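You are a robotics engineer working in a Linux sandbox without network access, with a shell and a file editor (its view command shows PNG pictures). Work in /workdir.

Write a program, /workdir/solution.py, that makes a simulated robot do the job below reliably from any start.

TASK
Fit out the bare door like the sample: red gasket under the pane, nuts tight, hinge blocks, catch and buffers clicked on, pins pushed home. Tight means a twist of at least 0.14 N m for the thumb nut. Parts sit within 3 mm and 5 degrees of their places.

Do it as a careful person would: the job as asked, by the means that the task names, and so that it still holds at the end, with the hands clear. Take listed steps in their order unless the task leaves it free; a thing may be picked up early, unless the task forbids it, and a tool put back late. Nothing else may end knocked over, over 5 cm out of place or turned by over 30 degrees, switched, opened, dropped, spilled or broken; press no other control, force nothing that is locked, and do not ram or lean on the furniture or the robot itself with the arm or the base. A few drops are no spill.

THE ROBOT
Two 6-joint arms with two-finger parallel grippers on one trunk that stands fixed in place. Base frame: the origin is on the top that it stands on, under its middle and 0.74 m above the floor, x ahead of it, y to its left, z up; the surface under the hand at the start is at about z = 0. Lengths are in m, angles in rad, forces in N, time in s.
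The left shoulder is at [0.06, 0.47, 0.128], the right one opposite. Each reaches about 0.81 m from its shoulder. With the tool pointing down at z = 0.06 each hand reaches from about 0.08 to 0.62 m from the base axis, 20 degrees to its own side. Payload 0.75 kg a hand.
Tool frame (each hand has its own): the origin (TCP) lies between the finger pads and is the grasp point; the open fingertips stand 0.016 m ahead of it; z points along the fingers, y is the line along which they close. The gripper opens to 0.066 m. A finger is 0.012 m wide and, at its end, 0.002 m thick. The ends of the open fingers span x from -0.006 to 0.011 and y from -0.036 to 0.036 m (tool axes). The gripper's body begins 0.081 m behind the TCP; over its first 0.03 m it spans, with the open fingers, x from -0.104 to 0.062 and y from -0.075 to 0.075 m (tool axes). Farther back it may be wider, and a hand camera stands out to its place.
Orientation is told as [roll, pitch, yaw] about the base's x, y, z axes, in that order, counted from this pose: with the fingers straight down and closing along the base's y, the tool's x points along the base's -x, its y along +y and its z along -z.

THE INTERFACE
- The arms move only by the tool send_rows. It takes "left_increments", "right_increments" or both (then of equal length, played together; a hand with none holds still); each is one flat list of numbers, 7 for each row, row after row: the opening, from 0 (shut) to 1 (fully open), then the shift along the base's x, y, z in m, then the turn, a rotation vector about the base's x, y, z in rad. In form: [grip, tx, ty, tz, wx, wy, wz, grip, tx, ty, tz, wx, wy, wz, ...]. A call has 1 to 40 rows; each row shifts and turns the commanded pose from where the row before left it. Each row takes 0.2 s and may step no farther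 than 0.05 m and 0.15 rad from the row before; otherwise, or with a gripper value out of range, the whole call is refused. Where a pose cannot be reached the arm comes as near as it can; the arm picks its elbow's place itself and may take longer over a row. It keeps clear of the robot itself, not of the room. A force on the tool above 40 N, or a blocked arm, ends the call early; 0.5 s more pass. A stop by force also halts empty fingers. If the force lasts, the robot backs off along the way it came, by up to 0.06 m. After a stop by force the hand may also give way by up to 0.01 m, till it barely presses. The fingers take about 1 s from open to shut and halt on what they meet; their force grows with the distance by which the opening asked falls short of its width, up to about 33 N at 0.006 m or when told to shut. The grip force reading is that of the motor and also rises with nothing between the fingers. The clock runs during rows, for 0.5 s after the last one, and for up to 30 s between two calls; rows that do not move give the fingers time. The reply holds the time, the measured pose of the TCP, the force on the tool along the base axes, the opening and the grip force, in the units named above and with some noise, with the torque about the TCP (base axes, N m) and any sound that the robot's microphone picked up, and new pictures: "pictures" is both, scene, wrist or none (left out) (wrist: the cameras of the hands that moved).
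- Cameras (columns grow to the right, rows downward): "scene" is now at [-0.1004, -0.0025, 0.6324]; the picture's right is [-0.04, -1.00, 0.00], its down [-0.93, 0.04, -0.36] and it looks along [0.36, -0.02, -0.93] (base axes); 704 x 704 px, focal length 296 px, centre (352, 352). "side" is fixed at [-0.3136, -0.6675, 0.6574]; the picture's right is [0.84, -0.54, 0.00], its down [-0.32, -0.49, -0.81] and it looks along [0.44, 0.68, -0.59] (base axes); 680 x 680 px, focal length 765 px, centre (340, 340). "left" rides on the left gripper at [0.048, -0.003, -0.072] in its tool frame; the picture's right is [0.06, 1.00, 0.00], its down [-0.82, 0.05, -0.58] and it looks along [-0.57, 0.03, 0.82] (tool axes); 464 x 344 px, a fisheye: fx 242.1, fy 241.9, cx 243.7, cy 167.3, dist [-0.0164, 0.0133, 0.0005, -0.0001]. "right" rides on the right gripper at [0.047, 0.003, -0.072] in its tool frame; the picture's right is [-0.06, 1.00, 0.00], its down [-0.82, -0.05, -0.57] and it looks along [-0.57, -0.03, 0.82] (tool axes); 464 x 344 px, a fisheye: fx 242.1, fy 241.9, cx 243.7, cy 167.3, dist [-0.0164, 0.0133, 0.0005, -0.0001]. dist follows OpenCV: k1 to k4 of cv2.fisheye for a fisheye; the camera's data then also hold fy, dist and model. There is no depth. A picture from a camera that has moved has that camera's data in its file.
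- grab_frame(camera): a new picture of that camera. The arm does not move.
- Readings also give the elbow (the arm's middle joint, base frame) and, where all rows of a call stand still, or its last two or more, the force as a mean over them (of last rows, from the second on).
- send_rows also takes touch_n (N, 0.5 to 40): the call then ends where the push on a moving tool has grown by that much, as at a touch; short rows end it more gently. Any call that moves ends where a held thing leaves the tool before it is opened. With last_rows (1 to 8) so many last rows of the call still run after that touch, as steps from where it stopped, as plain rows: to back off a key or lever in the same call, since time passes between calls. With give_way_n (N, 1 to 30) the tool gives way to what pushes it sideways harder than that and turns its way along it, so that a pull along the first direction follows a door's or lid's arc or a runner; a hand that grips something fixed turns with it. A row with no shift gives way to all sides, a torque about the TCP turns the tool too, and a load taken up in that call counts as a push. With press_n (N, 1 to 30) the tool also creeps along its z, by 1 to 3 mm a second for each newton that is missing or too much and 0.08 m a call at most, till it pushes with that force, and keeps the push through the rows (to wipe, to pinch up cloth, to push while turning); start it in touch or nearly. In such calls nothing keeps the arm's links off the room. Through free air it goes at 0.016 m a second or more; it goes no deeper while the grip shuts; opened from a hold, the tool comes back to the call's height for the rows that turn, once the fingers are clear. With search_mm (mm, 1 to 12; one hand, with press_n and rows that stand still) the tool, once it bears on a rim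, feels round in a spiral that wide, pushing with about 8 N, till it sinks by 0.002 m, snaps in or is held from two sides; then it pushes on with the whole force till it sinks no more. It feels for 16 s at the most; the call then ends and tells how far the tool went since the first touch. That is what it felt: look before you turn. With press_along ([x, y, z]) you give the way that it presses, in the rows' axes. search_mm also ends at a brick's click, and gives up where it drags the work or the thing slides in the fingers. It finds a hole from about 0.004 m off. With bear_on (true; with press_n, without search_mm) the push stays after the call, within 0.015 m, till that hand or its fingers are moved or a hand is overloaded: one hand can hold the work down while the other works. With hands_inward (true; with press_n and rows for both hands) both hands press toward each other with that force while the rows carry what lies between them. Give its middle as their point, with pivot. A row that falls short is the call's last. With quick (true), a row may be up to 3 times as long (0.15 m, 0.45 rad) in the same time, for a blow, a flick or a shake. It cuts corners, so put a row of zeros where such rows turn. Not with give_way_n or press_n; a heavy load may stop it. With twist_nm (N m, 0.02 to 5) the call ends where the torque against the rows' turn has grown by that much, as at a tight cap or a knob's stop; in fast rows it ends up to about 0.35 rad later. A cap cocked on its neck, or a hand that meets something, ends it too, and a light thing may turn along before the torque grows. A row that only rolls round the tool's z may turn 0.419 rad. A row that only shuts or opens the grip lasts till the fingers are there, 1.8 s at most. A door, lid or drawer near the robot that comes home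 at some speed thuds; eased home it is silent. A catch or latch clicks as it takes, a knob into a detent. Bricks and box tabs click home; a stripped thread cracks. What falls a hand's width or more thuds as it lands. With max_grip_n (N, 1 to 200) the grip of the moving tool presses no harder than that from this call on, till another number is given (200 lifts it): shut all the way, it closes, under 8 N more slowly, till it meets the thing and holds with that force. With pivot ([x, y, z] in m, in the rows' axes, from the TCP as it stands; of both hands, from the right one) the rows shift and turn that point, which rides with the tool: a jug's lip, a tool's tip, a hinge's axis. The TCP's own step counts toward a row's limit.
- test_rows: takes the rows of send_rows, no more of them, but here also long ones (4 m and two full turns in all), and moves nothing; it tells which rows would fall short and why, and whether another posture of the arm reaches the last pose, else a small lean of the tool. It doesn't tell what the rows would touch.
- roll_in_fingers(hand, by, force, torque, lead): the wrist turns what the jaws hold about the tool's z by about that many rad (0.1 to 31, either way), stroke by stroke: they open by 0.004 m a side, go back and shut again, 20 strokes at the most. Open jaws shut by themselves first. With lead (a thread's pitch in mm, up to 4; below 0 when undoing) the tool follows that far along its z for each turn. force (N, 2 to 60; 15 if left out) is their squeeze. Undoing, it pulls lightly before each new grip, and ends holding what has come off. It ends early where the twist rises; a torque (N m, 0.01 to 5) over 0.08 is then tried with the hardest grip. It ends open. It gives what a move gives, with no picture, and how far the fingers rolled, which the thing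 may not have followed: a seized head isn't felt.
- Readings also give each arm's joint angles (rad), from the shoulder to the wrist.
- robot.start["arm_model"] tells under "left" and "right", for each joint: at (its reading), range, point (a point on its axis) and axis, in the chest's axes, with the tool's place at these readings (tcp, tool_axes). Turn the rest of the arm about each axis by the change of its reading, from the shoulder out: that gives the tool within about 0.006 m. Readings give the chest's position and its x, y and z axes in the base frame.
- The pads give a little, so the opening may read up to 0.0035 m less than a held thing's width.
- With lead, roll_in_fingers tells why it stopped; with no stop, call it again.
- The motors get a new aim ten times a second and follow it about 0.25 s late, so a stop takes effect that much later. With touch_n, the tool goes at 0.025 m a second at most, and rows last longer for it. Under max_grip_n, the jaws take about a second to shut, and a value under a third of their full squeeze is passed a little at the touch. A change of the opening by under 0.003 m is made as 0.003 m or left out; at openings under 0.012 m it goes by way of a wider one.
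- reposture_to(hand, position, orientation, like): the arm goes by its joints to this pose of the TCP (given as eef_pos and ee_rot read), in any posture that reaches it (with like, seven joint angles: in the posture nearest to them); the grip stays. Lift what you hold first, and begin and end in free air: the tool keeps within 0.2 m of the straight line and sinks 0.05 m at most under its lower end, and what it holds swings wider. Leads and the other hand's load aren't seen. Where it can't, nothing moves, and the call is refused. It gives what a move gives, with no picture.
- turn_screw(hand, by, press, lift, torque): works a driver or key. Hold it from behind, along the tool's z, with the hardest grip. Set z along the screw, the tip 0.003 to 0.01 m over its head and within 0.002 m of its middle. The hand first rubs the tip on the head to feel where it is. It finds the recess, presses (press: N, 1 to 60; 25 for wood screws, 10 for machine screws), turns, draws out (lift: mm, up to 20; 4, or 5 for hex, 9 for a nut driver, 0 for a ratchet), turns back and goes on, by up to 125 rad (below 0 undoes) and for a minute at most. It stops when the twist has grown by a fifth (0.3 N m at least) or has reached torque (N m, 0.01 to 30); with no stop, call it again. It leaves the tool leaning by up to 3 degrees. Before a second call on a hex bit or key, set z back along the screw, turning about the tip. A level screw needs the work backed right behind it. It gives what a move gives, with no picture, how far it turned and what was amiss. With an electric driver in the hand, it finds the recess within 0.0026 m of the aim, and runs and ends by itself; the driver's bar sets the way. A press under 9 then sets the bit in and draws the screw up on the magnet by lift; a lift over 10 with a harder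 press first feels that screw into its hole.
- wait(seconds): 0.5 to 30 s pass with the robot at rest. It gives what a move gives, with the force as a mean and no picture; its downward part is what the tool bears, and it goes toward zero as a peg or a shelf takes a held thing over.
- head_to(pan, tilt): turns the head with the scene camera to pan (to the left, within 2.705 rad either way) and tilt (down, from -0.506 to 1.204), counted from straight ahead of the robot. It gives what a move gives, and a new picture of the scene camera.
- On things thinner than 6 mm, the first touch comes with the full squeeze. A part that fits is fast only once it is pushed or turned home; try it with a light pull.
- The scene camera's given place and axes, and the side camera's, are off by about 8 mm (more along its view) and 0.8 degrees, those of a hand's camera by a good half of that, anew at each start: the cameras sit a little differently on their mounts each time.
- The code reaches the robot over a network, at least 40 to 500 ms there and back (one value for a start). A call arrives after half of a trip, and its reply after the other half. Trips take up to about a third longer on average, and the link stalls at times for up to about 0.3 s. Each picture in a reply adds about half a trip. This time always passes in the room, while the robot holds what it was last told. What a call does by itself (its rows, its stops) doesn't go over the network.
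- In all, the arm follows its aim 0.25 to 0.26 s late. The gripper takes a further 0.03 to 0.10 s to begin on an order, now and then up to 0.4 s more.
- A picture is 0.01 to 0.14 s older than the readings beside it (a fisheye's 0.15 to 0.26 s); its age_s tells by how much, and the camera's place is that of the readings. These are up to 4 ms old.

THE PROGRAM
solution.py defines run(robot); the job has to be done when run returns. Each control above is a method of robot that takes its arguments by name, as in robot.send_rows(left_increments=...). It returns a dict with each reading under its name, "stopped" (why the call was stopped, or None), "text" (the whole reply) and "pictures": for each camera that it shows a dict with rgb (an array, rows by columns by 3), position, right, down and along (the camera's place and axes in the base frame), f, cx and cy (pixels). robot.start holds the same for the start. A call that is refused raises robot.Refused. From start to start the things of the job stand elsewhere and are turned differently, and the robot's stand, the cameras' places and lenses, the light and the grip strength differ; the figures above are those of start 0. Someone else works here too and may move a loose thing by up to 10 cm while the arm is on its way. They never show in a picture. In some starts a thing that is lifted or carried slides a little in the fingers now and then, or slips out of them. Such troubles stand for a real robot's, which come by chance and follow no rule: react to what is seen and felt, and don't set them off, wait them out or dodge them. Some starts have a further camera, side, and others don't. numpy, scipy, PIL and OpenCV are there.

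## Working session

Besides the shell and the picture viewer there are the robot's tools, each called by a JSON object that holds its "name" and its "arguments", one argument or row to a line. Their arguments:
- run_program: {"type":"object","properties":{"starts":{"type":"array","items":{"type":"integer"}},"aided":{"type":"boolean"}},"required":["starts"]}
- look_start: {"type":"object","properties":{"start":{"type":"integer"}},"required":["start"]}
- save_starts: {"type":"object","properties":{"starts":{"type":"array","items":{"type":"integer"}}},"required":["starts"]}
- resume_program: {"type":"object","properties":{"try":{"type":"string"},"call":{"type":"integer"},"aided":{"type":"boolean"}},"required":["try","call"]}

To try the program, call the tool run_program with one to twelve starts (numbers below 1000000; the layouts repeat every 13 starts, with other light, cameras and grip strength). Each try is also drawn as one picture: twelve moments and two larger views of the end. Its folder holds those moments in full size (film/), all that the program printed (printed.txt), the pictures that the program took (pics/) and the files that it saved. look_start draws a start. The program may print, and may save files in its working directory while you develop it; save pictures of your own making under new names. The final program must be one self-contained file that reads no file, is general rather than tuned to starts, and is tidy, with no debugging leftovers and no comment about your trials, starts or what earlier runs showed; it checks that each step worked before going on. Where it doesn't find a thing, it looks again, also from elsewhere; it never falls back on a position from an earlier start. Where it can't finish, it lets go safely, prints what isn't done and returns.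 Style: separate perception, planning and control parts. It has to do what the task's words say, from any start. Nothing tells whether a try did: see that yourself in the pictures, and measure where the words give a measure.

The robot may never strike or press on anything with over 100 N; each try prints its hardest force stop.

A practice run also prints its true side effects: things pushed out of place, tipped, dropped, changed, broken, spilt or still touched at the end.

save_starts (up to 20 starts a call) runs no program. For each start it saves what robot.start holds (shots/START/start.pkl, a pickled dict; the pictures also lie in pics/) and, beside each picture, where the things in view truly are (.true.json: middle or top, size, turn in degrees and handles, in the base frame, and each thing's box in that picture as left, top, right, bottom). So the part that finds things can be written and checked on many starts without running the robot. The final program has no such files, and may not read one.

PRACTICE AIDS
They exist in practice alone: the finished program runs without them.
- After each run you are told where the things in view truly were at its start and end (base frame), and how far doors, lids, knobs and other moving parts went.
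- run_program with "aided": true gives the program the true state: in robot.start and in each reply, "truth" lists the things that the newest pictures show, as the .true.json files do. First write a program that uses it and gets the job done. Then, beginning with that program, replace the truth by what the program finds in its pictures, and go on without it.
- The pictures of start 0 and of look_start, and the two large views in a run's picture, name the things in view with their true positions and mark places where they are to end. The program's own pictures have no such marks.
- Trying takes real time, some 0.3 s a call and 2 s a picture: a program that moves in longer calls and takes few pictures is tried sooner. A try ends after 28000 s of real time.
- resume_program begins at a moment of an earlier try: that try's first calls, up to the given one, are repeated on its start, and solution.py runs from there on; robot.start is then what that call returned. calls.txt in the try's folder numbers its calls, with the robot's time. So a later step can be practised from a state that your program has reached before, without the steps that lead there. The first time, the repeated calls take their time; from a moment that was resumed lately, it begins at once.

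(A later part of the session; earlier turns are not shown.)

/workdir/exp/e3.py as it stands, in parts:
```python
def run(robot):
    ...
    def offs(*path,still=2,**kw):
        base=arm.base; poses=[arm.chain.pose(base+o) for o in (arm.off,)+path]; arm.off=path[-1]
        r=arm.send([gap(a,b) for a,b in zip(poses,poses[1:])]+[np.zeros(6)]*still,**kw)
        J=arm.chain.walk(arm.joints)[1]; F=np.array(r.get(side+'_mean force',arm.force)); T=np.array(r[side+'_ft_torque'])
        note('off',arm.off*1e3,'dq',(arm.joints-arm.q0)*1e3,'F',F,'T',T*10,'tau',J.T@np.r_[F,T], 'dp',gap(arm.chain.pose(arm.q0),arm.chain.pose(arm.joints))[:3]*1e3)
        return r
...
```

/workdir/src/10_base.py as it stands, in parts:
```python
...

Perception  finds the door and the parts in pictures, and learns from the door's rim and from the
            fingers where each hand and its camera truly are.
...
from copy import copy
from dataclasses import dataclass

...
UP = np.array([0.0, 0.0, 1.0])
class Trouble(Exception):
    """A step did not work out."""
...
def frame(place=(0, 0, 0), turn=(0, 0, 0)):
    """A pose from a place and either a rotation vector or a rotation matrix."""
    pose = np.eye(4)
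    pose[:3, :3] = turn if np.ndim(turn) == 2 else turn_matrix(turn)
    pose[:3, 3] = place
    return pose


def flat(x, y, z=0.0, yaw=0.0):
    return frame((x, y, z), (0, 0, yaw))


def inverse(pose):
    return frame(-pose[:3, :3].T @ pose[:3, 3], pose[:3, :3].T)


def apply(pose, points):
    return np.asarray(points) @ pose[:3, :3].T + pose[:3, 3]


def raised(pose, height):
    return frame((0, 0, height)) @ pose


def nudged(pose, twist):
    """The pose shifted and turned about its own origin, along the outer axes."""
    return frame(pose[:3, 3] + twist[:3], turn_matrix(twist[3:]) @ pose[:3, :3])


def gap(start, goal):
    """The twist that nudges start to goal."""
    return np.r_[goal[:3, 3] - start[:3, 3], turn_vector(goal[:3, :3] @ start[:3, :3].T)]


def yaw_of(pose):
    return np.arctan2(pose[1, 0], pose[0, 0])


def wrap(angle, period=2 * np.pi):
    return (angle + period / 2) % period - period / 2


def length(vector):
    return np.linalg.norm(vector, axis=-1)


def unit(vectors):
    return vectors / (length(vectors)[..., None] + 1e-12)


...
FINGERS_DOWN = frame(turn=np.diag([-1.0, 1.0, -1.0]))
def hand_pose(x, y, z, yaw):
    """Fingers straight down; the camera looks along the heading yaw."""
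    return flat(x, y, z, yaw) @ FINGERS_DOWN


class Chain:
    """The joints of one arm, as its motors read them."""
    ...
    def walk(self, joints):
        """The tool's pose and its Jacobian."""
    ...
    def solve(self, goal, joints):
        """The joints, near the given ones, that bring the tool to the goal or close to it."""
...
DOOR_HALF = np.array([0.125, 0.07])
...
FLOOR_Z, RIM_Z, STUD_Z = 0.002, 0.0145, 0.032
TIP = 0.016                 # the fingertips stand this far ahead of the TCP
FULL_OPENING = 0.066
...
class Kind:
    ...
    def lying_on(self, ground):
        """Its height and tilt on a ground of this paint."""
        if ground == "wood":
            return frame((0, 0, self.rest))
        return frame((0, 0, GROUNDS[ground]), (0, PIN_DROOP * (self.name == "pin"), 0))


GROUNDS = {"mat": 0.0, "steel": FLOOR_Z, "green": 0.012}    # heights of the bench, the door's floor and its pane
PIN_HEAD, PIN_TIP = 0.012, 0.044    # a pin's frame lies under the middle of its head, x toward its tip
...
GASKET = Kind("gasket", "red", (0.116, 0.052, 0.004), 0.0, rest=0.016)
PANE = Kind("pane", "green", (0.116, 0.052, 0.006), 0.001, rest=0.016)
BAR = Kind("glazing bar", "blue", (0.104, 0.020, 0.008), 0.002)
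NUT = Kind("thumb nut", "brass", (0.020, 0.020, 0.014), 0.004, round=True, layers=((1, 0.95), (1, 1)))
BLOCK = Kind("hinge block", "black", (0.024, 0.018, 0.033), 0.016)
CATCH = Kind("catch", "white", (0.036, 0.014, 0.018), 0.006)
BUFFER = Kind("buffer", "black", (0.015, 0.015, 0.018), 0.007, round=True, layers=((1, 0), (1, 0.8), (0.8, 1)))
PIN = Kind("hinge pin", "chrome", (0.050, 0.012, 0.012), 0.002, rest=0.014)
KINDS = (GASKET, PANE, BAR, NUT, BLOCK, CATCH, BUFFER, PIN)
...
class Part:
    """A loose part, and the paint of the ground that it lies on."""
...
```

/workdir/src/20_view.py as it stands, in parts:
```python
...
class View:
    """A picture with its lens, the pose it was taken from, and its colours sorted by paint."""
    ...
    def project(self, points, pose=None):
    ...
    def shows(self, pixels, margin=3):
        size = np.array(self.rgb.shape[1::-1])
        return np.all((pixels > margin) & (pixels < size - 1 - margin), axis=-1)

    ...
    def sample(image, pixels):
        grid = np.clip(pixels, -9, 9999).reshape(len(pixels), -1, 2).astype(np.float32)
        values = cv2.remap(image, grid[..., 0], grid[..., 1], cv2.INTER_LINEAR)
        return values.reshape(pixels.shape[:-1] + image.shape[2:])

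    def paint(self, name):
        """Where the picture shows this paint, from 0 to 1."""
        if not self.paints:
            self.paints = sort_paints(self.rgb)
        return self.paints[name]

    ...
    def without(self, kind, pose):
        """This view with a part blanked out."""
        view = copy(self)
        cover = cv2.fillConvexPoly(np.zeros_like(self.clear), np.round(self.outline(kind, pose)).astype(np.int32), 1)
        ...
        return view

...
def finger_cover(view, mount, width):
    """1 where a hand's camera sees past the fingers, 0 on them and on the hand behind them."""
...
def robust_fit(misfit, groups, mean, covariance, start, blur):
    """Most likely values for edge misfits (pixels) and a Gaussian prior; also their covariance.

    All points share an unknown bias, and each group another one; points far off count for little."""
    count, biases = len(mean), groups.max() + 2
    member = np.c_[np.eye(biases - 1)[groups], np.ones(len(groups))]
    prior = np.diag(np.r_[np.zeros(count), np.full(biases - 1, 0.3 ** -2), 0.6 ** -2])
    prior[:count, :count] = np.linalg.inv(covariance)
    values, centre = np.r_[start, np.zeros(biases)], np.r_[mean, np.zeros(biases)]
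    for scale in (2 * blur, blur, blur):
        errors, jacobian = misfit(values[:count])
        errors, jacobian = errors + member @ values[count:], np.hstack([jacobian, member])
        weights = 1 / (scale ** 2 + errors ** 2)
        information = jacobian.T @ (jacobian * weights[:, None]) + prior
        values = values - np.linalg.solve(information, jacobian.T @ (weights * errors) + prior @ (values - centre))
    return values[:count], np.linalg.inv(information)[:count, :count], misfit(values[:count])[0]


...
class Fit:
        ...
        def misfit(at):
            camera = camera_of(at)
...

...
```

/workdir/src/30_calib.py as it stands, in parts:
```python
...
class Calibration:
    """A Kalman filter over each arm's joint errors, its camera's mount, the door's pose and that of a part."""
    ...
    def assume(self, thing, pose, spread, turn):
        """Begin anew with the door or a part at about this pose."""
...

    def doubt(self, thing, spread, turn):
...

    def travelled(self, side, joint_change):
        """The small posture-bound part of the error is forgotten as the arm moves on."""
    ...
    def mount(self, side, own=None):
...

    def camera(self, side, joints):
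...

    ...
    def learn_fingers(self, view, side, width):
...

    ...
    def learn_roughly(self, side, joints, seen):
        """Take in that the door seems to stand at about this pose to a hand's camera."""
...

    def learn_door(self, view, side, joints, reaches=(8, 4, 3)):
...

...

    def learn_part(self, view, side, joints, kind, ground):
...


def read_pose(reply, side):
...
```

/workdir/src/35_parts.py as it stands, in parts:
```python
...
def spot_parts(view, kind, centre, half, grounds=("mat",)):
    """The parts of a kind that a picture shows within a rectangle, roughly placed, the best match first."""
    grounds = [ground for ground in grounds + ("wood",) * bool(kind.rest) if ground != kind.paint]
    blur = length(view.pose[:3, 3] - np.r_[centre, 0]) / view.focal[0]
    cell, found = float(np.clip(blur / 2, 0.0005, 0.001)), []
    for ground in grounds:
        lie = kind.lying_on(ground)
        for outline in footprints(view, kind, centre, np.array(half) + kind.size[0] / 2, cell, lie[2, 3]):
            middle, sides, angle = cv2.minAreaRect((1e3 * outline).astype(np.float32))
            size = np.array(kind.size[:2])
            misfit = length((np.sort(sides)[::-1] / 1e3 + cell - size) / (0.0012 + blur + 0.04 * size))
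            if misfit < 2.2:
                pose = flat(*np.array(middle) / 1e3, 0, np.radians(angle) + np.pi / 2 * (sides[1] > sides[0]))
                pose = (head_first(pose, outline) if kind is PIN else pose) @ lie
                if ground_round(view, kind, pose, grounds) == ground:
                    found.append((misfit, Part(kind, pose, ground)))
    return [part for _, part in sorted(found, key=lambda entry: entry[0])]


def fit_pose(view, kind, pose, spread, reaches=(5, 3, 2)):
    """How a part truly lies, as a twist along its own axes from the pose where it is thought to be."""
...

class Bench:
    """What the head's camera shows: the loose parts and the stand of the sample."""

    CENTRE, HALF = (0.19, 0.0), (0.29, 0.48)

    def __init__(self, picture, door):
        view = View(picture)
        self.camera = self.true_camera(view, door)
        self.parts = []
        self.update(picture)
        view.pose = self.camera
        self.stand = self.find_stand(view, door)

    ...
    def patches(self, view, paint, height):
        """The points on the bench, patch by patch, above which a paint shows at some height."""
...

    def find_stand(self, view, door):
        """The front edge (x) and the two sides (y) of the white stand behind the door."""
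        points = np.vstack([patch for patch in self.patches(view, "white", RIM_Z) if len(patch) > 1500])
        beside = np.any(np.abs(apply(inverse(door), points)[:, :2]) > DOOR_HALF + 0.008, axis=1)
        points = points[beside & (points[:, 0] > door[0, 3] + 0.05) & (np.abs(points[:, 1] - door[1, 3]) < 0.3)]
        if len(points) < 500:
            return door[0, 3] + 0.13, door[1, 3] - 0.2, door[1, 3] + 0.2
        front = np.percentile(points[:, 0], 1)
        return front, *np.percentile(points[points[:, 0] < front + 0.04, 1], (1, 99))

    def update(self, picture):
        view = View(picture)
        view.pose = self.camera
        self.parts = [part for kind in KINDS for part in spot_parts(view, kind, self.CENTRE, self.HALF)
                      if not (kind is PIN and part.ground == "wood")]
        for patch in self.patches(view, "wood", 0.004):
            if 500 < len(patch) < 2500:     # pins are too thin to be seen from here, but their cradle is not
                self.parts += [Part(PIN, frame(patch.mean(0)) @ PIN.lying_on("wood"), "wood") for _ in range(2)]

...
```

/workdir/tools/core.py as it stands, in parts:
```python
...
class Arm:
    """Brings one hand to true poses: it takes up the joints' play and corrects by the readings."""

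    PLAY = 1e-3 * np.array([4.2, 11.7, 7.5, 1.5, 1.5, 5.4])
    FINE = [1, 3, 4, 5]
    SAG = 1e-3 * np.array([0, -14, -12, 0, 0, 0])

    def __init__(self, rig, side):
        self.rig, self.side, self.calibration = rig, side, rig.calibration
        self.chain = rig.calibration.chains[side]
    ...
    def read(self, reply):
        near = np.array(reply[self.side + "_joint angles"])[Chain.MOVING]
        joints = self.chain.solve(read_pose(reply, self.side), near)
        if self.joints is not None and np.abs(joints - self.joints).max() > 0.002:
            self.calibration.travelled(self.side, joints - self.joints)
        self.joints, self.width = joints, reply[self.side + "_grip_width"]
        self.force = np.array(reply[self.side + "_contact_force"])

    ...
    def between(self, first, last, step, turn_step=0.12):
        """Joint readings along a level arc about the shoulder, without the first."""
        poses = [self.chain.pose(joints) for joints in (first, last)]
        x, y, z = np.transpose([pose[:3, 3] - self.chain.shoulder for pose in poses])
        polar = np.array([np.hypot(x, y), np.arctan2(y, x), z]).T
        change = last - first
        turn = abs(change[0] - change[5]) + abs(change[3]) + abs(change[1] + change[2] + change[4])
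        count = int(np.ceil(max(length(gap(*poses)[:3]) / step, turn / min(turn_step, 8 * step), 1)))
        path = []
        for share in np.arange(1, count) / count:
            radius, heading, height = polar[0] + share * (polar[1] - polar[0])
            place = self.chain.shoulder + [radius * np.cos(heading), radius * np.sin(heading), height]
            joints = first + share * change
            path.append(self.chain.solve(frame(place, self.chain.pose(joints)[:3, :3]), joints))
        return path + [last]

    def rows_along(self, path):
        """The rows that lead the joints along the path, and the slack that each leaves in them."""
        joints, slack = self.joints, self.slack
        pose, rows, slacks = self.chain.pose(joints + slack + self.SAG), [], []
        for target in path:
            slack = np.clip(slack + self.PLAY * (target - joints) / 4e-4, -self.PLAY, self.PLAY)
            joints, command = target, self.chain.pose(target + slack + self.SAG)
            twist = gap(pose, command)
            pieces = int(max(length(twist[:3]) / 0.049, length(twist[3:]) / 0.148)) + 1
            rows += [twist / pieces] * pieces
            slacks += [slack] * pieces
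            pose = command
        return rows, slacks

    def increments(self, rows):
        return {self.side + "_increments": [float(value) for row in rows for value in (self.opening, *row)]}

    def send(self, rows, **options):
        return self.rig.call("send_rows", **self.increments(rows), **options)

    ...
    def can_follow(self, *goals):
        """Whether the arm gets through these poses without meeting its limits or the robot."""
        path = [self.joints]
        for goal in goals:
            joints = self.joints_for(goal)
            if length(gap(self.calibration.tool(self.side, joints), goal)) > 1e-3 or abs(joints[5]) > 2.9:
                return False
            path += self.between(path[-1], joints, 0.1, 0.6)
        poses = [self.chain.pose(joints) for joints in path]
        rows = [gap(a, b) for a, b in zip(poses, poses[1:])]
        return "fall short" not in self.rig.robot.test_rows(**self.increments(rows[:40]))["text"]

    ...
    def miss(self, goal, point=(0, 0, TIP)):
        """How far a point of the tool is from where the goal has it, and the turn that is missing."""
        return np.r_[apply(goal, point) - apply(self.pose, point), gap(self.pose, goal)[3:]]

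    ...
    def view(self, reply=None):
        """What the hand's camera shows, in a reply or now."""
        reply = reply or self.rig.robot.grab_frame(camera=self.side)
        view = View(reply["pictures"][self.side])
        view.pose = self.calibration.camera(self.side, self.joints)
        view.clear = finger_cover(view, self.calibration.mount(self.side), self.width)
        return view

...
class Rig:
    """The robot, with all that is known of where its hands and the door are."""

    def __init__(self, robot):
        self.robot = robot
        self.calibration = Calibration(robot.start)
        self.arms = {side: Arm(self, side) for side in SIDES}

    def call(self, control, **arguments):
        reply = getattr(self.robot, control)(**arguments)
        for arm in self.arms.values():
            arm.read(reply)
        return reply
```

View /workdir/view/a.png

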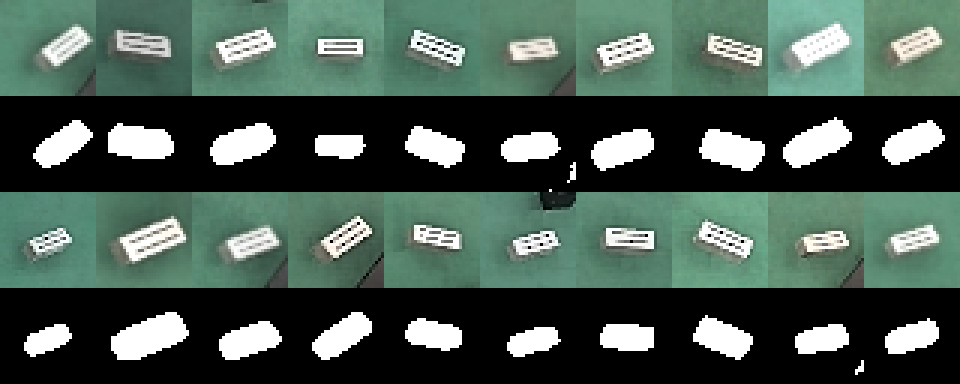

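```bash
cd /workdir; python3 - <<'E'
p='/workdir/src/35_parts.py'; s=open(p).read()
s=s.replace('''    cell, found = float(np.clip(blur / 2, 0.0005, 0.001)), []
''','''    cell, found = float(np.clip(blur / 2, 0.0005, 0.001)), []
    glare = 1.6 * blur * (kind.paint in ("white", "chrome"))
''')
s=s.replace("/ 1e3 + cell - size)","/ 1e3 + cell - glare - size)")
s=s.replace('''        self.parts = []
        self.update(picture)
''','''        self.parts = []
        self.update(picture, door)
''')
a=s.index('    def update(self'); 
s=s[:a]+'''    def update(self, picture, door):
        """List the parts beside the door. Pins are too thin to be made out from here, but their cradle is not."""
        view = View(picture)
        view.pose = self.camera
        parts = [part for kind in KINDS if kind is not PIN for part in spot_parts(view, kind, self.CENTRE, self.HALF)]
        for patch in self.patches(view, "wood", 0.004):
            if all(65 < side < 125 for side in cv2.minAreaRect((1e3 * patch[:, :2]).astype(np.float32))[1]):
                parts += [Part(PIN, frame(patch.mean(0)) @ PIN.lying_on("wood"), "wood") for _ in range(2)]
        self.parts = [part for part in parts if not on_door(door, part.pose[:3, 3])]
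'''
s=s.replace('''        beside = np.any(np.abs(apply(inverse(door), points)[:, :2]) > DOOR_HALF + 0.008, axis=1)
        points = points[beside & (points[:, 0] > door[0, 3] + 0.05) & (np.abs(points[:, 1] - door[1, 3]) < 0.3)]
''','''        behind = (points[:, 0] > door[0, 3] + 0.05) & (np.abs(points[:, 1] - door[1, 3]) < 0.3)
        points = points[behind & ~on_door(door, points, 0.008)]
''')
s=s.replace('''class Bench:''','''def on_door(door, points, margin=0.0):
    return np.all(np.abs(apply(inverse(door), points)[..., :2]) < DOOR_HALF + margin, axis=-1)


class Bench:''')
open(p,'w').write(s)
p='/workdir/src/20_view.py'; s=open(p).read()
s=s.replace("misfit(values[:count])[0]\n","misfit(values[:count])[0] + values[-1]\n")
open(p,'w').write(s)
E
cat > src/40_plan.py <<'E'


# ======================================================================================================
# Planning
# ======================================================================================================

@dataclass(frozen=True, eq=False)
class Seat:
    """Where a part belongs, in the door's frame."""
    kind: Kind
    place: tuple
    entry: float = 0.0          # how far short of its place the part first meets its guides
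    yaws: tuple = (0, np.pi)    # the turns at which it may be brought in, the better ones first

    def pose(self, yaw=None):
        return flat(*self.place, self.yaws[0] if yaw is None else yaw)

    def __str__(self):
        return f"{self.kind.name} at ({1e3 * self.place[0]:.0f}, {1e3 * self.place[1]:.0f}) mm on the door"


ACROSS = (np.pi / 2, -np.pi / 2)
SLANTED = (np.pi / 4, -np.pi / 4, 3 * np.pi / 4, -3 * np.pi / 4)
ANY = tuple(np.radians(np.arange(0, 360, 30)))

SEATS = (Seat(GASKET, (0, 0, 0.002), 0.008), Seat(PANE, (0, 0, 0.006), 0.005),
         *(Seat(BAR, (0, v, 0.012), 0.020) for v in (0.031, -0.031)),
         *(Seat(NUT, (u, v, 0.020), 0.012, ANY) for u in (0.036, -0.036) for v in (0.031, -0.031)),
         *(Seat(BLOCK, (u, 0.052, 0.002), 0.007) for u in (-0.098, 0.098)),
         Seat(CATCH, (0, -0.057, 0.002), 0.007),
         *(Seat(BUFFER, (u, v, 0.002), 0.009, yaws + SLANTED)
           for u in (0.104, -0.104) for v, yaws in ((0, (0, np.pi)), (-0.052, ACROSS))),
         *(Seat(PIN, (u, 0.052, 0.020), PIN_TIP - PIN_HEAD / 2, (yaw,)) for u, yaw in ((-0.08, np.pi), (0.08, 0))))

REACH = 0.565               # from the shoulder to the wrist, seen from above
WRIST = 0.2                 # from the wrist to the TCP
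CARRY_Z = 0.085             # the TCP's height on its way
PAD_X = 0.003               # the middle of the pads in the tool frame

# Points on the widest parts of the hand, in the tool frame: its rail, its bracket and its camera.
HULL = 1e-3 * np.array([[x, y, -81] for x in (-30, 16, 62) for y in (-75, -38, 0, 38, 75)]
                       + [[x, y, z] for x, z in ((-104, -81), (-67, -81), (75, -60)) for y in (-20, 20)])


@dataclass(frozen=True)
class Grasp:
    """A way to hold a part: turned about the upright, and leaning about the line along which the fingers close."""
    kind: Kind
    turn: float = 0.0
    lean: float = 0.0

    @property
    def crosswise(self):
        """Whether the fingers hold other sides than those that stay free on the door."""
        return not self.kind.round and abs(np.sin(self.turn)) > 0.5

    @property
    def width(self):
        if self.kind is PIN:
            return 0.006
        return self.kind.size[0 if (self.kind is CATCH) != self.crosswise else 1]

    @property
    def opening(self):
        return min(self.width + 0.014, FULL_OPENING)

    @property
    def final(self):
        """Whether the part can go to its seat in this grasp."""
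        return not self.crosswise and (not self.lean or self.kind in (GASKET, PANE, BAR))

    @property
    def tool(self):
        """The tool's pose in the part's frame. A pin is held by its shaft, its tip under the camera."""
        along, yaw = {PIN: (0.015, np.pi), CATCH: (0, np.pi / 2)}.get(self.kind, (0, 0))
        pads = flat(along, 0, self.kind.tips + 0.005 * abs(self.lean), yaw + self.turn) @ frame(turn=(0, self.lean, 0))
        return pads @ FINGERS_DOWN @ frame((0 if self.kind is NUT else -PAD_X, 0, -TIP))


def grasps_of(kind):
    turns = ANY if kind.round else (0, np.pi) + ACROSS if kind in (BLOCK, CATCH) else (0,) if kind is PIN else (0, np.pi)
    return [Grasp(kind, turn, lean) for turn in turns for lean in (0, 0.3, -0.3, 0.55, -0.55)]


def hover(pose, height=CARRY_Z):
    return raised(pose, height - pose[2, 3])


def reaches(arm, pose):
    """Whether the pose lies within the arm's length and the turn of its wrist."""
    return (length(apply(pose, (0, 0, -WRIST))[:2] - arm.chain.shoulder[:2]) < REACH
            and abs(arm.joints_for(pose)[5]) < 2.85)


def stand_clearance(stand, pose):
    """How far the hand keeps from the sloping stand and the sample on it."""
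    front, right, left = stand
    x, y, z = apply(pose, HULL).T
    return np.max([(z - 0.075 - 1.19 * (x - front)) / 1.55, right - y, y - left], axis=0).min()


def awkwardness(arm, stand, pose):
    """The cost of a pose: near the stand, the mast or the arm's own foot, or with far to turn. Infinite if barred."""
    room = stand_clearance(stand, pose)
    if room < 0.004 or not reaches(arm, pose):
        return np.inf
    hull = apply(pose, HULL)[:, :2]
    rooms = np.array([room, length(hull).min() - 0.02, length(hull - arm.chain.shoulder[:2]).min() - 0.06])
    return 60 * np.maximum(0.025 - rooms, 0).sum() + 0.15 * abs(arm.joints_for(pose)[5] - arm.joints[5])


def crowding(view, part, grasp):
    """The share of the ground under the open fingers that other things take up in a picture."""
    steps = np.linspace(0, 0.02, 9)
    spots = np.array([(x, sign * (grasp.opening / 2 - 0.003 + step), TIP)
                      for step in steps for x in (-0.007, -0.002, 0.003, 0.008, 0.013) for sign in (-1, 1)])
    spots = apply(part.pose @ grasp.tool, spots) * [1, 1, 0] + UP * (part.pose[2, 3] + 0.003)
    pixels = view.project(spots)
    free = np.maximum(view.sample(view.paint(part.ground), pixels), view.sample(view.paint("mat"), pixels))
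    known = view.sample(view.without(part.kind, part.pose).clear, pixels) * view.shows(pixels)
    return np.average((1 - free) * known, weights=np.repeat(np.linspace(3, 0.5, len(steps)), 10))


def plan_route(arm, stand, goal, opening, height=CARRY_Z):
    """Poses that lead over the things on the bench to above the goal; None if the arm cannot get down to it."""
    here = arm.pose
    lift = [hover(here, height)] if here[2, 3] < height - 0.01 else []
    open_spot = np.array([0.2, np.sign(arm.chain.shoulder[1]) * 0.22, 0.14])
    detour = [hover(here, max(here[2, 3], 0.12)), frame(open_spot, here[:3, :3]), frame(open_spot, goal[:3, :3]),
              hover(goal, 0.12)]
    margin = [goal] + [frame((x, y, -0.01)) @ goal for x, y in 0.004 * np.array([(1, 1), (-1, 1), (-1, -1), (1, -1)])]
    if length((goal - here)[:2, 3]) < 0.01 and length(gap(here, goal)[3:]) < 0.1:
        lift = []
    for route in (lift + [hover(goal, height)], detour + [hover(goal, height)]):
        path = arm.path(route, 0.04, 0.3)
        if (min(stand_clearance(stand, arm.chain.pose(joints)) for joints in path[len(path) // 4:]) > 0
                and arm.can_follow(route + margin, opening)):
            return route
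    return None


def best_of(arm, stand, options, opening, height=CARRY_Z):
    """The cheapest of (choice, tool pose, extra cost) that the arm gets to, and the route; None if there is none."""
    costs = [awkwardness(arm, stand, pose) + extra for _, pose, extra in options]
    for index in np.argsort(costs)[:16]:
        choice, pose, _ = options[index]
        route = np.isfinite(costs[index]) and plan_route(arm, stand, pose, opening(choice), height)
        if route:
            return choice, route
    return None


def plan_grasp(arm, stand, part, view=None, height=CARRY_Z):
    options = [(grasp, part.pose @ grasp.tool,
                3 * (not grasp.final) + 4 * abs(grasp.lean) + (15 * crowding(view, part, grasp) if view else 0))
               for grasp in grasps_of(part.kind)]
    return best_of(arm, stand, options, lambda grasp: grasp.opening, height)


def plan_seating(arm, stand, door, seat, held):
    """The turn at which a part that lies so in the hand is brought to its seat, and the route there."""
    options = [(yaw, door @ seat.pose(yaw) @ inverse(held), 1.5 * (seat.kind is BUFFER and yaw in SLANTED))
               for yaw in seat.yaws]
    if seat.kind is PIN:    # the hand goes as far as the block
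        options = [(yaw, door @ seat.pose(yaw) @ flat(-0.014, 0) @ inverse(held), 0) for yaw in seat.yaws]
    return best_of(arm, stand, options, lambda _: Grasp(seat.kind).opening)


def passing_seat(kind, door, arms):
    """A spot between the glazing bars where one hand can lay a part for another."""
    def stretch(u):
        return max(length(apply(door, (u, 0, 0))[:2] - arm.chain.shoulder[:2]) for arm in arms)

    middle = min(np.linspace(-1, 1, 9) * (0.014 if kind in (PIN, BLOCK) else 0.03), key=stretch)
    return Seat(kind, (middle, 0, GROUNDS["green"]), 0, (0, np.pi) if kind in (PIN, CATCH) else ACROSS)


def plan_hold(arm, stand, spot, other):
    """A pose, leaning away from the other hand's pose, at which the shut fingers press on a spot; and the route."""
    away = unit((spot - other[:3, 3]) * [1, 1, 0])
    options = []
    for lean in (0.5, 0.65):
        for yaw in ANY:
            pose = frame(spot, lean * np.cross(UP, away)) @ hand_pose(0, 0, 0, yaw) @ frame((-PAD_X, 0, -TIP))
            hull = apply(pose, HULL)
            apart = length(hull[:, None] - apply(other, HULL)).min()
            options.append((pose, pose, 100 * max(0.06 - apart, 0) + 200 * max(0.05 - hull[:, 2].min(), 0) + lean))
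    return best_of(arm, stand, options, lambda _: 0, 0.11)
E
cat > src/50_control.py <<'E'


# ======================================================================================================
# Control: the arms
# ======================================================================================================

class Arm:
    """Brings one hand to true poses: it takes up the joints' play and corrects by the readings."""

    PLAY = 1e-3 * np.array([4.2, 11.7, 7.5, 1.5, 1.5, 5.4])
    SAG = 1e-3 * np.array([0, -14, -12, 0, 0, 0])
    FINE = [1, 3, 4, 5]     # the joints that make small moves well; the others move in jerks
    STILL = np.zeros(6)

    def __init__(self, rig, side):
        self.rig, self.side, self.calibration = rig, side, rig.calibration
        self.chain = rig.calibration.chains[side]
        self.joints, self.slack, self.opening = None, np.zeros(6), FULL_OPENING
        self.grasp = self.held = None   # how it holds a part, and that part's pose in the tool frame
        self.read(rig.robot.start)

    def read(self, reply):
        near = np.array(reply[self.side + "_joint angles"])[Chain.MOVING]
        joints = self.chain.solve(read_pose(reply, self.side), near)
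        if self.joints is not None and np.abs(joints - self.joints).max() > 0.002:
            self.calibration.travelled(self.side, joints - self.joints)
        self.joints, self.width = joints, reply[self.side + "_grip_width"]
        self.force = np.array(reply[self.side + "_contact_force"])
        self.torque = np.array(reply[self.side + "_ft_torque"])

    @property
    def pose(self):
        return self.calibration.tool(self.side, self.joints)

    def joints_for(self, goal):
        offset = goal[:3, 3] - self.chain.shoulder
        heading, mirror = np.arctan2(offset[1], offset[0]), self.chain.axes[0, 2]
        near = np.array([mirror * heading, 0.2, 1.5, 0, 1.4, mirror * wrap(heading - yaw_of(goal @ FINGERS_DOWN))])
        return self.calibration.joints_for(self.side, goal, near)

    def between(self, first, last, step, turn_step=0.12):
        """Joint readings along a level arc about the shoulder, without the first."""
        poses = [self.chain.pose(joints) for joints in (first, last)]
        x, y, z = np.transpose([pose[:3, 3] - self.chain.shoulder for pose in poses])
        polar = np.array([np.hypot(x, y), np.arctan2(y, x), z]).T
        change = last - first
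        turn = abs(change[0] - change[5]) + abs(change[3]) + abs(change[1] + change[2] + change[4])
        count = int(np.ceil(max(length(gap(*poses)[:3]) / step, turn / min(turn_step, 8 * step), 1)))
        path = []
        for share in np.arange(1, count) / count:
            radius, heading, height = polar[0] + share * (polar[1] - polar[0])
            place = self.chain.shoulder + [radius * np.cos(heading), radius * np.sin(heading), height]
            joints = first + share * change
            path.append(self.chain.solve(frame(place, self.chain.pose(joints)[:3, :3]), joints))
        return path + [last]

    def path(self, goals, step, turn_step=0.12):
        path = [self.joints]
        for goal in goals:
            path += self.between(path[-1], self.joints_for(goal), step, turn_step)
        return path[1:]

    def rows_along(self, path):
        """The rows that lead the joints along the path, and the slack that each leaves in them."""
        joints, slack = self.joints, self.slack
        pose, rows, slacks = self.chain.pose(joints + slack + self.SAG), [], []
        for target in path:
            slack = np.clip(slack + self.PLAY * (target - joints) / 4e-4, -self.PLAY, self.PLAY)
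            joints, command = target, self.chain.pose(target + slack + self.SAG)
            twist = gap(pose, command)
            pieces = int(max(length(twist[:3]) / 0.049, length(twist[3:]) / 0.148)) + 1
            rows += [twist / pieces] * pieces
            slacks += [slack] * pieces
            pose = command
        return rows, slacks

    def increments(self, rows, opening):
        share = np.clip(opening / FULL_OPENING, 0, 1)
        return {self.side + "_increments": [float(value) for row in rows for value in (share, *row)]}

    def can_follow(self, goals, opening):
        """Whether the arm gets through these poses without meeting its limits or the robot."""
        poses = [self.chain.pose(joints) for joints in [self.joints] + self.path(goals, 0.09, 0.6)]
        rows = [gap(a, b) for a, b in zip(poses, poses[1:])]
        try:
            return "fall short" not in self.rig.robot.test_rows(**self.increments(rows, opening))["text"]
        except self.rig.robot.Refused:
            return False

    def send(self, rows, **options):
        return self.rig.call("send_rows", **self.increments(rows, self.opening), **options)

    def follow(self, path, still=0, pictures=None):
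        rows, slacks = self.rows_along(path)
        rows = rows + [self.STILL] * still
        for first in range(0, len(rows), 40):
            last = first + 40 >= len(rows)
            reply = self.send(rows[first:first + 40], **({"pictures": pictures} if pictures and last else {}))
            self.slack = slacks[:first + 40][-1]
            if reply["stopped"]:
                raise Trouble(f"the {self.side} hand was stopped: {reply['stopped']}")
        return reply

    def move(self, *goals, step=0.035, **options):
        return self.follow(self.path(goals, step), **options)

    def miss(self, goal, point=(0, 0, TIP)):
        """How far a point of the tool is from where the goal has it, and the turn that is missing."""
        return np.r_[apply(goal, point) - apply(self.pose, point), gap(self.pose, goal)[3:]]

    def fine_turns(self, shift, yaw, point):
        """The turns of the fine joints that shift a point of the tool and turn it about the upright; the lean caused."""
        pose, jacobian = self.chain.walk(self.joints)
        rates = np.vstack([jacobian[:3] + np.cross(jacobian[3:].T, pose[:3, :3] @ point).T, jacobian[5]])
        change = np.zeros(6)
        change[self.FINE] = np.linalg.solve(rates[:, self.FINE], np.r_[shift, yaw])
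        return change, jacobian[3:5] @ change

    def aim(self, goal, point, back):
        """Stand off the goal by a small shift, so that the fine joints alone can bring the point there."""
        for _ in range(3):
            off = self.joints_for(goal) + self.fine_turns(back, 0, point)[0]
            self.follow(self.between(self.joints, off, 0.01), still=1)
            miss = self.miss(goal, point)
            lean = miss[3:5] - self.fine_turns(miss[:3], miss[5], point)[1]
            if length(lean) < 0.012 and length(miss[:3] + back) < 0.6 * length(back):
                return

    def steer(self, point, *goals):
        """Bring a point of the tool through nearby goals with the fine joints alone."""
        path = [self.joints]
        for goal in goals:
            miss = self.miss(goal, point)
            joints = self.joints + self.fine_turns(miss[:3], miss[5], point)[0]
            count = int(np.abs(joints - path[-1])[[1, 4]].max() / 0.009) + 1
            path += list(np.linspace(path[-1], joints, count + 1)[1:])
        return self.follow(path[1:], still=1)

    def press(self, force, along=-UP, rows=8, **options):
        """Creep along a direction until the hand pushes with this force."""
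        return self.send([self.STILL] * rows, press_n=force, press_along=[float(x) for x in along], **options)

    def grip(self, opening):
        self.opening = opening
        return self.send([self.STILL])

    def view(self, reply=None):
        """What the hand's camera shows, in a reply or now."""
        reply = reply or self.rig.robot.grab_frame(camera=self.side)
        view = View(reply["pictures"][self.side])
        view.pose = self.calibration.camera(self.side, self.joints)
        view.clear = finger_cover(view, self.calibration.mount(self.side), self.width)
        return view

    def look(self, *goals, **options):
        return self.view(self.move(*goals, still=2, pictures="wrist", **options))

    @property
    def parking(self):
        side = np.sign(self.chain.shoulder[1])
        return hand_pose(0.30, 0.62 * side, 0.2, 0.5 * side)

    def park(self):
        """Lift the hand and take it out of the way of the other hand and of the head's camera."""
        here, side = self.pose, np.sign(self.chain.shoulder[1])
        if length(gap(here, self.parking)[:3]) > 0.05:
            beside = [frame((0.2, 0.24 * side, 0.18), here[:3, :3])] if here[1, 3] * side < 0.2 else []
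            self.move(hover(here, max(here[2, 3], 0.11)), *beside, self.parking, step=0.045)


class Rig:
    """The robot, with all that is known of where its hands and the door are."""

    def __init__(self, robot):
        self.robot = robot
        self.calibration = Calibration(robot.start)
        self.arms = [Arm(self, side) for side in ("right", "left")]
        self.sounds = []

    def other(self, arm):
        return self.arms[1 - self.arms.index(arm)]

    def call(self, control, **arguments):
        reply = getattr(self.robot, control)(**arguments)
        for arm in self.arms:
            arm.read(reply)
        if reply.get("heard"):
            self.sounds.append(reply["heard"])
        return reply
E
cat > src/60_skills.py <<'E'


# ======================================================================================================
# Control: looking about
# ======================================================================================================

class Lookout:
    """Takes the cameras to where they see the door and the parts."""

    # Places (ahead, to the arm's side, up) and turns from which a hand learns where it truly is.
    TOUR = ((0, 0.05, 0.10, -1.4), (-0.02, 0.03, 0.11, -2.8), (0, 0.07, 0.08, 1.3), (0.03, 0.09, 0.07, 0),
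            (-0.02, 0.04, 0.07, -0.7))

    def __init__(self, rig):
        self.rig, self.calibration = rig, rig.calibration
        for arm in rig.arms:
            arm.park()
        picture = self.scene()
        self.door_from_scene(View(picture))
        for arm in rig.arms:
            self.tour(arm)
        self.bench = Bench(picture, self.calibration.door)

    def scene(self):
        return self.rig.robot.grab_frame(camera="scene")["pictures"]["scene"]

    def door_from_scene(self, view):
        door, score = search_door(view, (0.2, 0), (0.2, 0.25), np.radians(np.arange(-180, 0, 3)))
        note('scene door', score, door[:2, 3] * 1e3, np.degrees(yaw_of(door)))  #DEV
        self.calibration.assume(self.calibration.DOOR, door, 0.01, 0.06)

    def over_door(self, arm, ahead, aside, height, yaw):
        side, shoulder = np.sign(arm.chain.shoulder[1]), arm.chain.shoulder[:2]
        offset = self.calibration.door[:2, 3] + [ahead, side * aside] - shoulder
        return hand_pose(*(shoulder + unit(offset) * min(length(offset), 0.53)), height, side * yaw)

    def tour(self, arm):
        view = arm.look(self.over_door(arm, 0, 0.04, 0.15, 0))
        self.calibration.learn_fingers(view, arm.side, arm.width)
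        view.pose = self.calibration.camera(arm.side, arm.joints)
        if not self.search_door(arm, view):
            self.find_door(arm)
        for place in self.TOUR:
            goal = self.over_door(arm, *place)
            if arm.can_follow([goal], arm.opening):
                self.see_door(arm, arm.look(goal), (16, 8, 4, 3))
        arm.park()

    def see_door(self, arm, view, reaches=(8, 4, 3)):
        """Sharpen the door's pose from a hand's picture. False if the door is not where it was."""
        before = inverse(self.calibration.door) @ arm.pose  #DEV
        open_view = view.without(arm.grasp.kind, arm.pose @ arm.held) if arm.grasp else view
        fit = self.calibration.learn_door(open_view, arm.side, arm.joints, reaches)
        note('  door', 'ok' if fit else 'REJECTED', fs(self.calibration.last), gap(before, inverse(self.calibration.door) @ arm.pose) * 1e3)  #DEV
        view.pose = self.calibration.camera(arm.side, arm.joints)
        return fit is not None

    def search_door(self, arm, view):
        door = self.calibration.door
        seen, score = search_door(view, door[:2, 3], (0.06, 0.06), yaw_of(door) + np.radians(np.arange(-16, 17, 2)))
        note('  search door %.2f' % score, gap(door, seen) * 1e3)  #DEV
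        if score < 0.15:
            return False
        self.calibration.learn_roughly(arm.side, arm.joints, seen)
        view.pose = self.calibration.camera(arm.side, arm.joints)
        return self.see_door(arm, view, (16, 8, 4, 3))

    def find_door(self, arm):
        """Look for the door anew from above; if need be, with the head's camera first."""
        for attempt, yaw in enumerate((0, -0.8, 0.5)):
            if attempt:
                arm.park()
                self.door_from_scene(View(self.scene()))
            self.calibration.doubt(self.calibration.DOOR, 0.02, 0.12)
            if self.search_door(arm, arm.look(hover(arm.pose, max(arm.pose[2, 3], 0.1)),
                                              self.over_door(arm, 0, 0.04, 0.15, yaw))):
                return
        raise Trouble("the door is not to be found")

    def survey(self):
        for arm in self.rig.arms:
            arm.park()
        self.bench.update(self.scene(), self.calibration.door)

    def locate(self, arm, view, part):
        """The part where a hand's picture truly shows it near its supposed pose, or None."""
        kind, calibration = part.kind, self.calibration
        calibration.assume(calibration.PART, part.pose, 0.004, 1e-4 if kind.round else 0.1)
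        fit = calibration.learn_part(view, arm.side, arm.joints, kind, part.ground)
        pose = calibration.place(calibration.PART) @ kind.lying_on(part.ground)
        note('  locate', kind.name, part.ground, fs(fit), gap(part.pose, pose) * 1e3)  #DEV
        view.pose = calibration.camera(arm.side, arm.joints)
        return Part(kind, pose, part.ground) if fit and fit.share > 0.5 else None

    def spot(self, arm, view, kind, near):
        """The loose part of a kind that a hand's picture shows closest to a place, or None."""
        door = self.calibration.door
        grounds = ("mat", "steel", "green") if on_door(door, near, 0.1) else ("mat",)
        parts = spot_parts(view, kind, near[:2], (0.12, 0.12), grounds)
        for part in sorted(parts, key=lambda part: length((part.pose[:3, 3] - near)[:2])):
            place = part.pose[:3, 3]
            seated = any(seat.kind is kind and length(apply(door, seat.place) - place) < 0.015 for seat in self.rig.done)
            if not seated and on_door(door, place) == (part.ground in ("steel", "green")):
                part = self.locate(arm, view, part)
                if part:
                    return part
        return None


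# ======================================================================================================
# Control: handling the parts
# ======================================================================================================

class Lost(Trouble):
    """The part is not where it was thought to be."""


class Fitter:
    """Picks parts up and brings them to their seats."""

    FINGERTIPS = np.array([PAD_X, 0, TIP])
    GASKET_GRIP = 0.045     # the gasket gives way, so it is held by width and not by force

    # Offsets, along and across, at which a part is tried on its guides, one after the other.
    TRIALS = [(0, 0), (0, 0)] + [(radius * np.cos(angle), radius * np.sin(angle))
                                 for radius, count in ((0.0011, 6), (0.002, 7))
                                 for angle in 2 * np.pi * (np.arange(count) * 0.43 + radius)]

    def __init__(self, rig, lookout):
        self.rig, self.lookout, self.calibration = rig, lookout, rig.calibration
        self.stand = lookout.bench.stand

    # ---- picking up ----------------------------------------------------------------------------------

    def close_in(self, arm, part):
        """Bring the open hand over a part, following it if it is moved. Gives the part and the grasp."""
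        kind = part.kind
        for _ in range(4):
            arm.opening, place = FULL_OPENING, part.pose[:3, 3]
            plan = plan_grasp(arm, self.stand, part, height=0.11)
            if not plan:
                raise Trouble(f"the {kind.name} is out of reach")
            view = arm.look(*plan[1])
            part = self.lookout.spot(arm, view, kind, place)
            if not part:
                view = arm.look(self.lookout_pose(arm, place))
                part = self.lookout.spot(arm, view, kind, place)
            if not part:
                raise Lost(f"the {kind.name} is not where it was seen")
            plan = plan_grasp(arm, self.stand, part, view)
            if not plan:
                raise Lost(f"the {kind.name} is out of reach", part)
            grasp, route = plan
            note('  grasp turn %.0f lean %.1f crowd %.2f' % (np.degrees(grasp.turn), grasp.lean, crowding(view, part, grasp)), len(route))  #DEV
            arm.opening = grasp.opening
            above = raised(part.pose @ grasp.tool, max(kind.size[2] - kind.tips + 0.012, 0.025))
            found = self.lookout.locate(arm, arm.look(*route, above), part)
            if found:
                return found, grasp
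        raise Lost(f"the {kind.name} cannot be made out")

    @staticmethod
    def lookout_pose(arm, place):
        """A pose high above a place, as near as the arm gets."""
        offset = place[:2] - arm.chain.shoulder[:2]
        spot = arm.chain.shoulder[:2] + unit(offset) * np.clip(length(offset), 0.18, 0.5)
        spot = unit(spot) * max(length(spot), 0.14)
        return hand_pose(*spot, 0.21, yaw_of(arm.pose @ FINGERS_DOWN))

    def take(self, arm, part):
        self.rig.other(arm).park()
        self.rig.robot.tag = 'take ' + part.kind.name; note('TAKE', arm.side, part.kind.name, part.pose[:3, 3] * 1e3)  #DEV
        part, grasp = self.close_in(arm, part)
        kind, goal = part.kind, part.pose @ grasp.tool
        arm.aim(goal, self.FINGERTIPS, 0.005 * UP)
        arm.steer(self.FINGERTIPS, goal)
        if abs(arm.miss(goal)[2]) > 0.0012:
            arm.steer(self.FINGERTIPS, goal)
        arm.grip(self.GASKET_GRIP if kind is GASKET else 0)
        note('  gripped w %.1f' % (arm.width * 1e3), 'miss', arm.miss(goal) * 1e3, 'F', arm.force)  #DEV
        planned = inverse(grasp.tool)
        arm.held = nudged(planned, gap(planned, inverse(arm.pose) @ part.pose) * [1, 0, 1, 0, 1, 0])
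        if kind.round:
            arm.held = arm.held @ flat(0, 0, 0, grasp.turn)
        arm.grasp = grasp
        self.check_hold(arm, arm.look(raised(arm.pose, 0.015), hover(arm.pose), step=0.02))

    def check_hold(self, arm, view):
        """See that the part is still in the hand, and how it lies there."""
        kind = arm.grasp.kind
        if arm.width < 0.6 * arm.grasp.width and kind is not GASKET:
            arm.grasp = None
            raise Lost(f"the {kind.name} is not in the hand")
        if kind is GASKET:
            kind = replace(kind, size=(kind.size[0], arm.width, kind.size[2]))
        along_pads = np.abs(arm.held[:3, :3].T)
        for slide, tilt, reaches in ((0.001, 0.02, (5, 3, 2)), (0.004, 0.12, (14, 7, 4, 2))):
            spread = np.r_[along_pads @ [slide, 0.0005, slide], along_pads @ [0.01, tilt, 0.02]]
            fit = fit_pose(view, kind, arm.pose @ arm.held, spread, reaches)
            note('  held', fs(fit), fit.values * 1e3 if fit else '', 'w %.1f' % (arm.width * 1e3))  #DEV
            if fit and fit.surprise < 12 and fit.share > 0.6:
                arm.held = arm.held @ nudged(np.eye(4), fit.values)
                return True
        return False

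    # ---- setting down --------------------------------------------------------------------------------

    def goal(self, arm, pose):
        """The tool's pose that has the held part at a pose in the door's frame."""
        return self.calibration.door @ pose @ inverse(arm.held)

    def present(self, arm, seat, short, yaw=None):
        """Bring the part to a shift short of its seat, looking at the door and the part on the way. Gives the seat's pose."""
        self.rig.robot.tag = 'place ' + seat.kind.name; note('PLACE', arm.side, seat)  #DEV
        for _ in range(3):
            plan = plan_seating(arm, self.stand, self.calibration.door, seat, arm.held)
            if not plan:
                raise Trouble(f"the {arm.side} hand cannot bring the {seat}")
            pose = seat.pose(plan[0])
            near = pose @ frame(short)
            if self.glance(arm, *plan[1][:-1], hover(self.goal(arm, near))) and self.glance(arm, self.goal(arm, near)):
                return pose
            self.lookout.find_door(arm)
        raise Trouble("the door cannot be made out")

    def glance(self, arm, *goals):
        view = arm.look(*goals, step=0.03 if len(goals) > 1 else 0.015)
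        seen = self.lookout.see_door(arm, view)
        self.check_hold(arm, view)
        return seen

    def short_of(self, arm, pose):
        """The held part's place in the frame of its seat."""
        return (inverse(self.calibration.door @ pose) @ arm.pose @ arm.held)[:3, 3]

    def enter(self, arm, seat, pose):
        """Lower the part onto its guides, trying beside the spot until it goes in."""
        foot, depth = arm.held[:3, 3], min(seat.entry + 0.0015, 0.009)
        for trial in self.TRIALS:
            rim = self.goal(arm, pose @ frame((*trial, seat.entry)))
            arm.aim(rim, foot, 0.004 * UP)
            arm.steer(foot, raised(rim, 0.003), raised(rim, -depth))
            note('  enter', np.array(trial) * 1e3, 'at', self.short_of(arm, pose) * 1e3, 'tilt', arm.miss(rim)[3:] * 1e3, 'F', arm.force)  #DEV
            if self.short_of(arm, pose)[2] < seat.entry - min(0.42 * seat.entry, 0.0035):
                return
            arm.steer(foot, raised(rim, 0.004 + depth - 0.002))
        raise Trouble(f"the {seat} does not go in")

    def lower(self, arm, pose):
        """Lower the part until it rests."""
        for _ in range(8):
            height = self.short_of(arm, pose)[2]
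            arm.move(self.goal(arm, raised(pose, max(height - 0.007, -0.002))), step=0.003)
            note('  lower', self.short_of(arm, pose) * 1e3, 'F', arm.force)  #DEV
            now = self.short_of(arm, pose)[2]
            if now < 0 or (height - now < 0.001 and height < 0.004):
                return
            if height - now < 0.001 and arm.force[2] > 8:
                break
        raise Trouble(f"the {arm.grasp.kind.name} sticks on its way down")

    def let_go(self, arm, spare=0.008):
        """Open the fingers a little, lift them and look down at the door."""
        opening, arm.grasp = arm.grasp.width + spare, None
        arm.grip(opening)
        view = arm.look(raised(arm.pose, 0.02), hover(arm.pose, 0.09), step=0.012)
        self.calibration.doubt(self.calibration.DOOR, 0.002, 0.015)
        if self.lookout.see_door(arm, view, (16, 8, 4, 3)):
            return view
        self.lookout.find_door(arm)
        return arm.view()

    def check_seat(self, view, seat, pose):
        fit = fit_pose(view, seat.kind, self.calibration.door @ pose, [0.002, 0.002, 0.002, 0.03, 0.03, 0.03], (8, 4, 2))
        note('  SEATED', fs(fit), fit.values * 1e3 if fit else '')  #DEV

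    def lay(self, arm, seat):
        """Lay the gasket, the pane or a glazing bar in."""
        pose = self.present(arm, seat, (0, 0, max(seat.entry + 0.007, STUD_Z + 0.006 - seat.place[2])))
        self.enter(arm, seat, pose)
        self.lower(arm, pose)
        self.calibration.window_open = False
        self.check_seat(self.let_go(arm, 0.005 if seat.kind is GASKET else 0.008), seat, pose)

    def click(self, arm, seat):
        """Press a hinge block, the catch or a buffer on until it snaps."""
        pose = self.present(arm, seat, (0, 0, 0.018))
        self.enter(arm, seat, pose)
        self.rig.sounds.clear()
        for force in (15, 21, 27):
            arm.press(force)
            note('  press', force, self.short_of(arm, pose) * 1e3, 'F', arm.force)  #DEV
            if self.rig.sounds:
                break
        arm.press(1)
        note('  relaxed', self.short_of(arm, pose) * 1e3, 'F', arm.force)  #DEV
        self.check_seat(self.let_go(arm, 0.007), seat, pose)

    def pass_on(self, arm, taker):
        """Lay the part on the pane for the taker. Gives it as it lies there."""
        kind = arm.grasp.kind
        seat = passing_seat(kind, self.calibration.door, (arm, taker))
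        pose = self.present(arm, seat, (0, 0, 0.026))
        self.lower(arm, pose)
        lying = arm.pose @ arm.held
        self.let_go(arm, 0.01)
        return Part(kind, flat(*lying[:2, 3], 0, yaw_of(lying)) @ kind.lying_on("green"), "green")
E
cat >> tools/devtail.py <<'E'


SPY = None
def note(*a): SPY.note(*a)
def fs(f): return 'NONE' if not f else 'sur %.0f share %.2f %s' % (f.surprise, f.share, ' '.join('%d/%d' % x for x in zip(f.support, f.shown) if x[1] or x[0]))
E
sed -i 's/from dataclasses import dataclass$/from dataclasses import dataclass, replace/' src/10_base.py
python3 - <<'E'
p='/workdir/src/50_control.py'; s=open(p).read()
s=s.replace("        self.sounds = []\n","        self.sounds, self.done = [], []\n"); open(p,'w').write(s)
E
```

```text
(no output)
```

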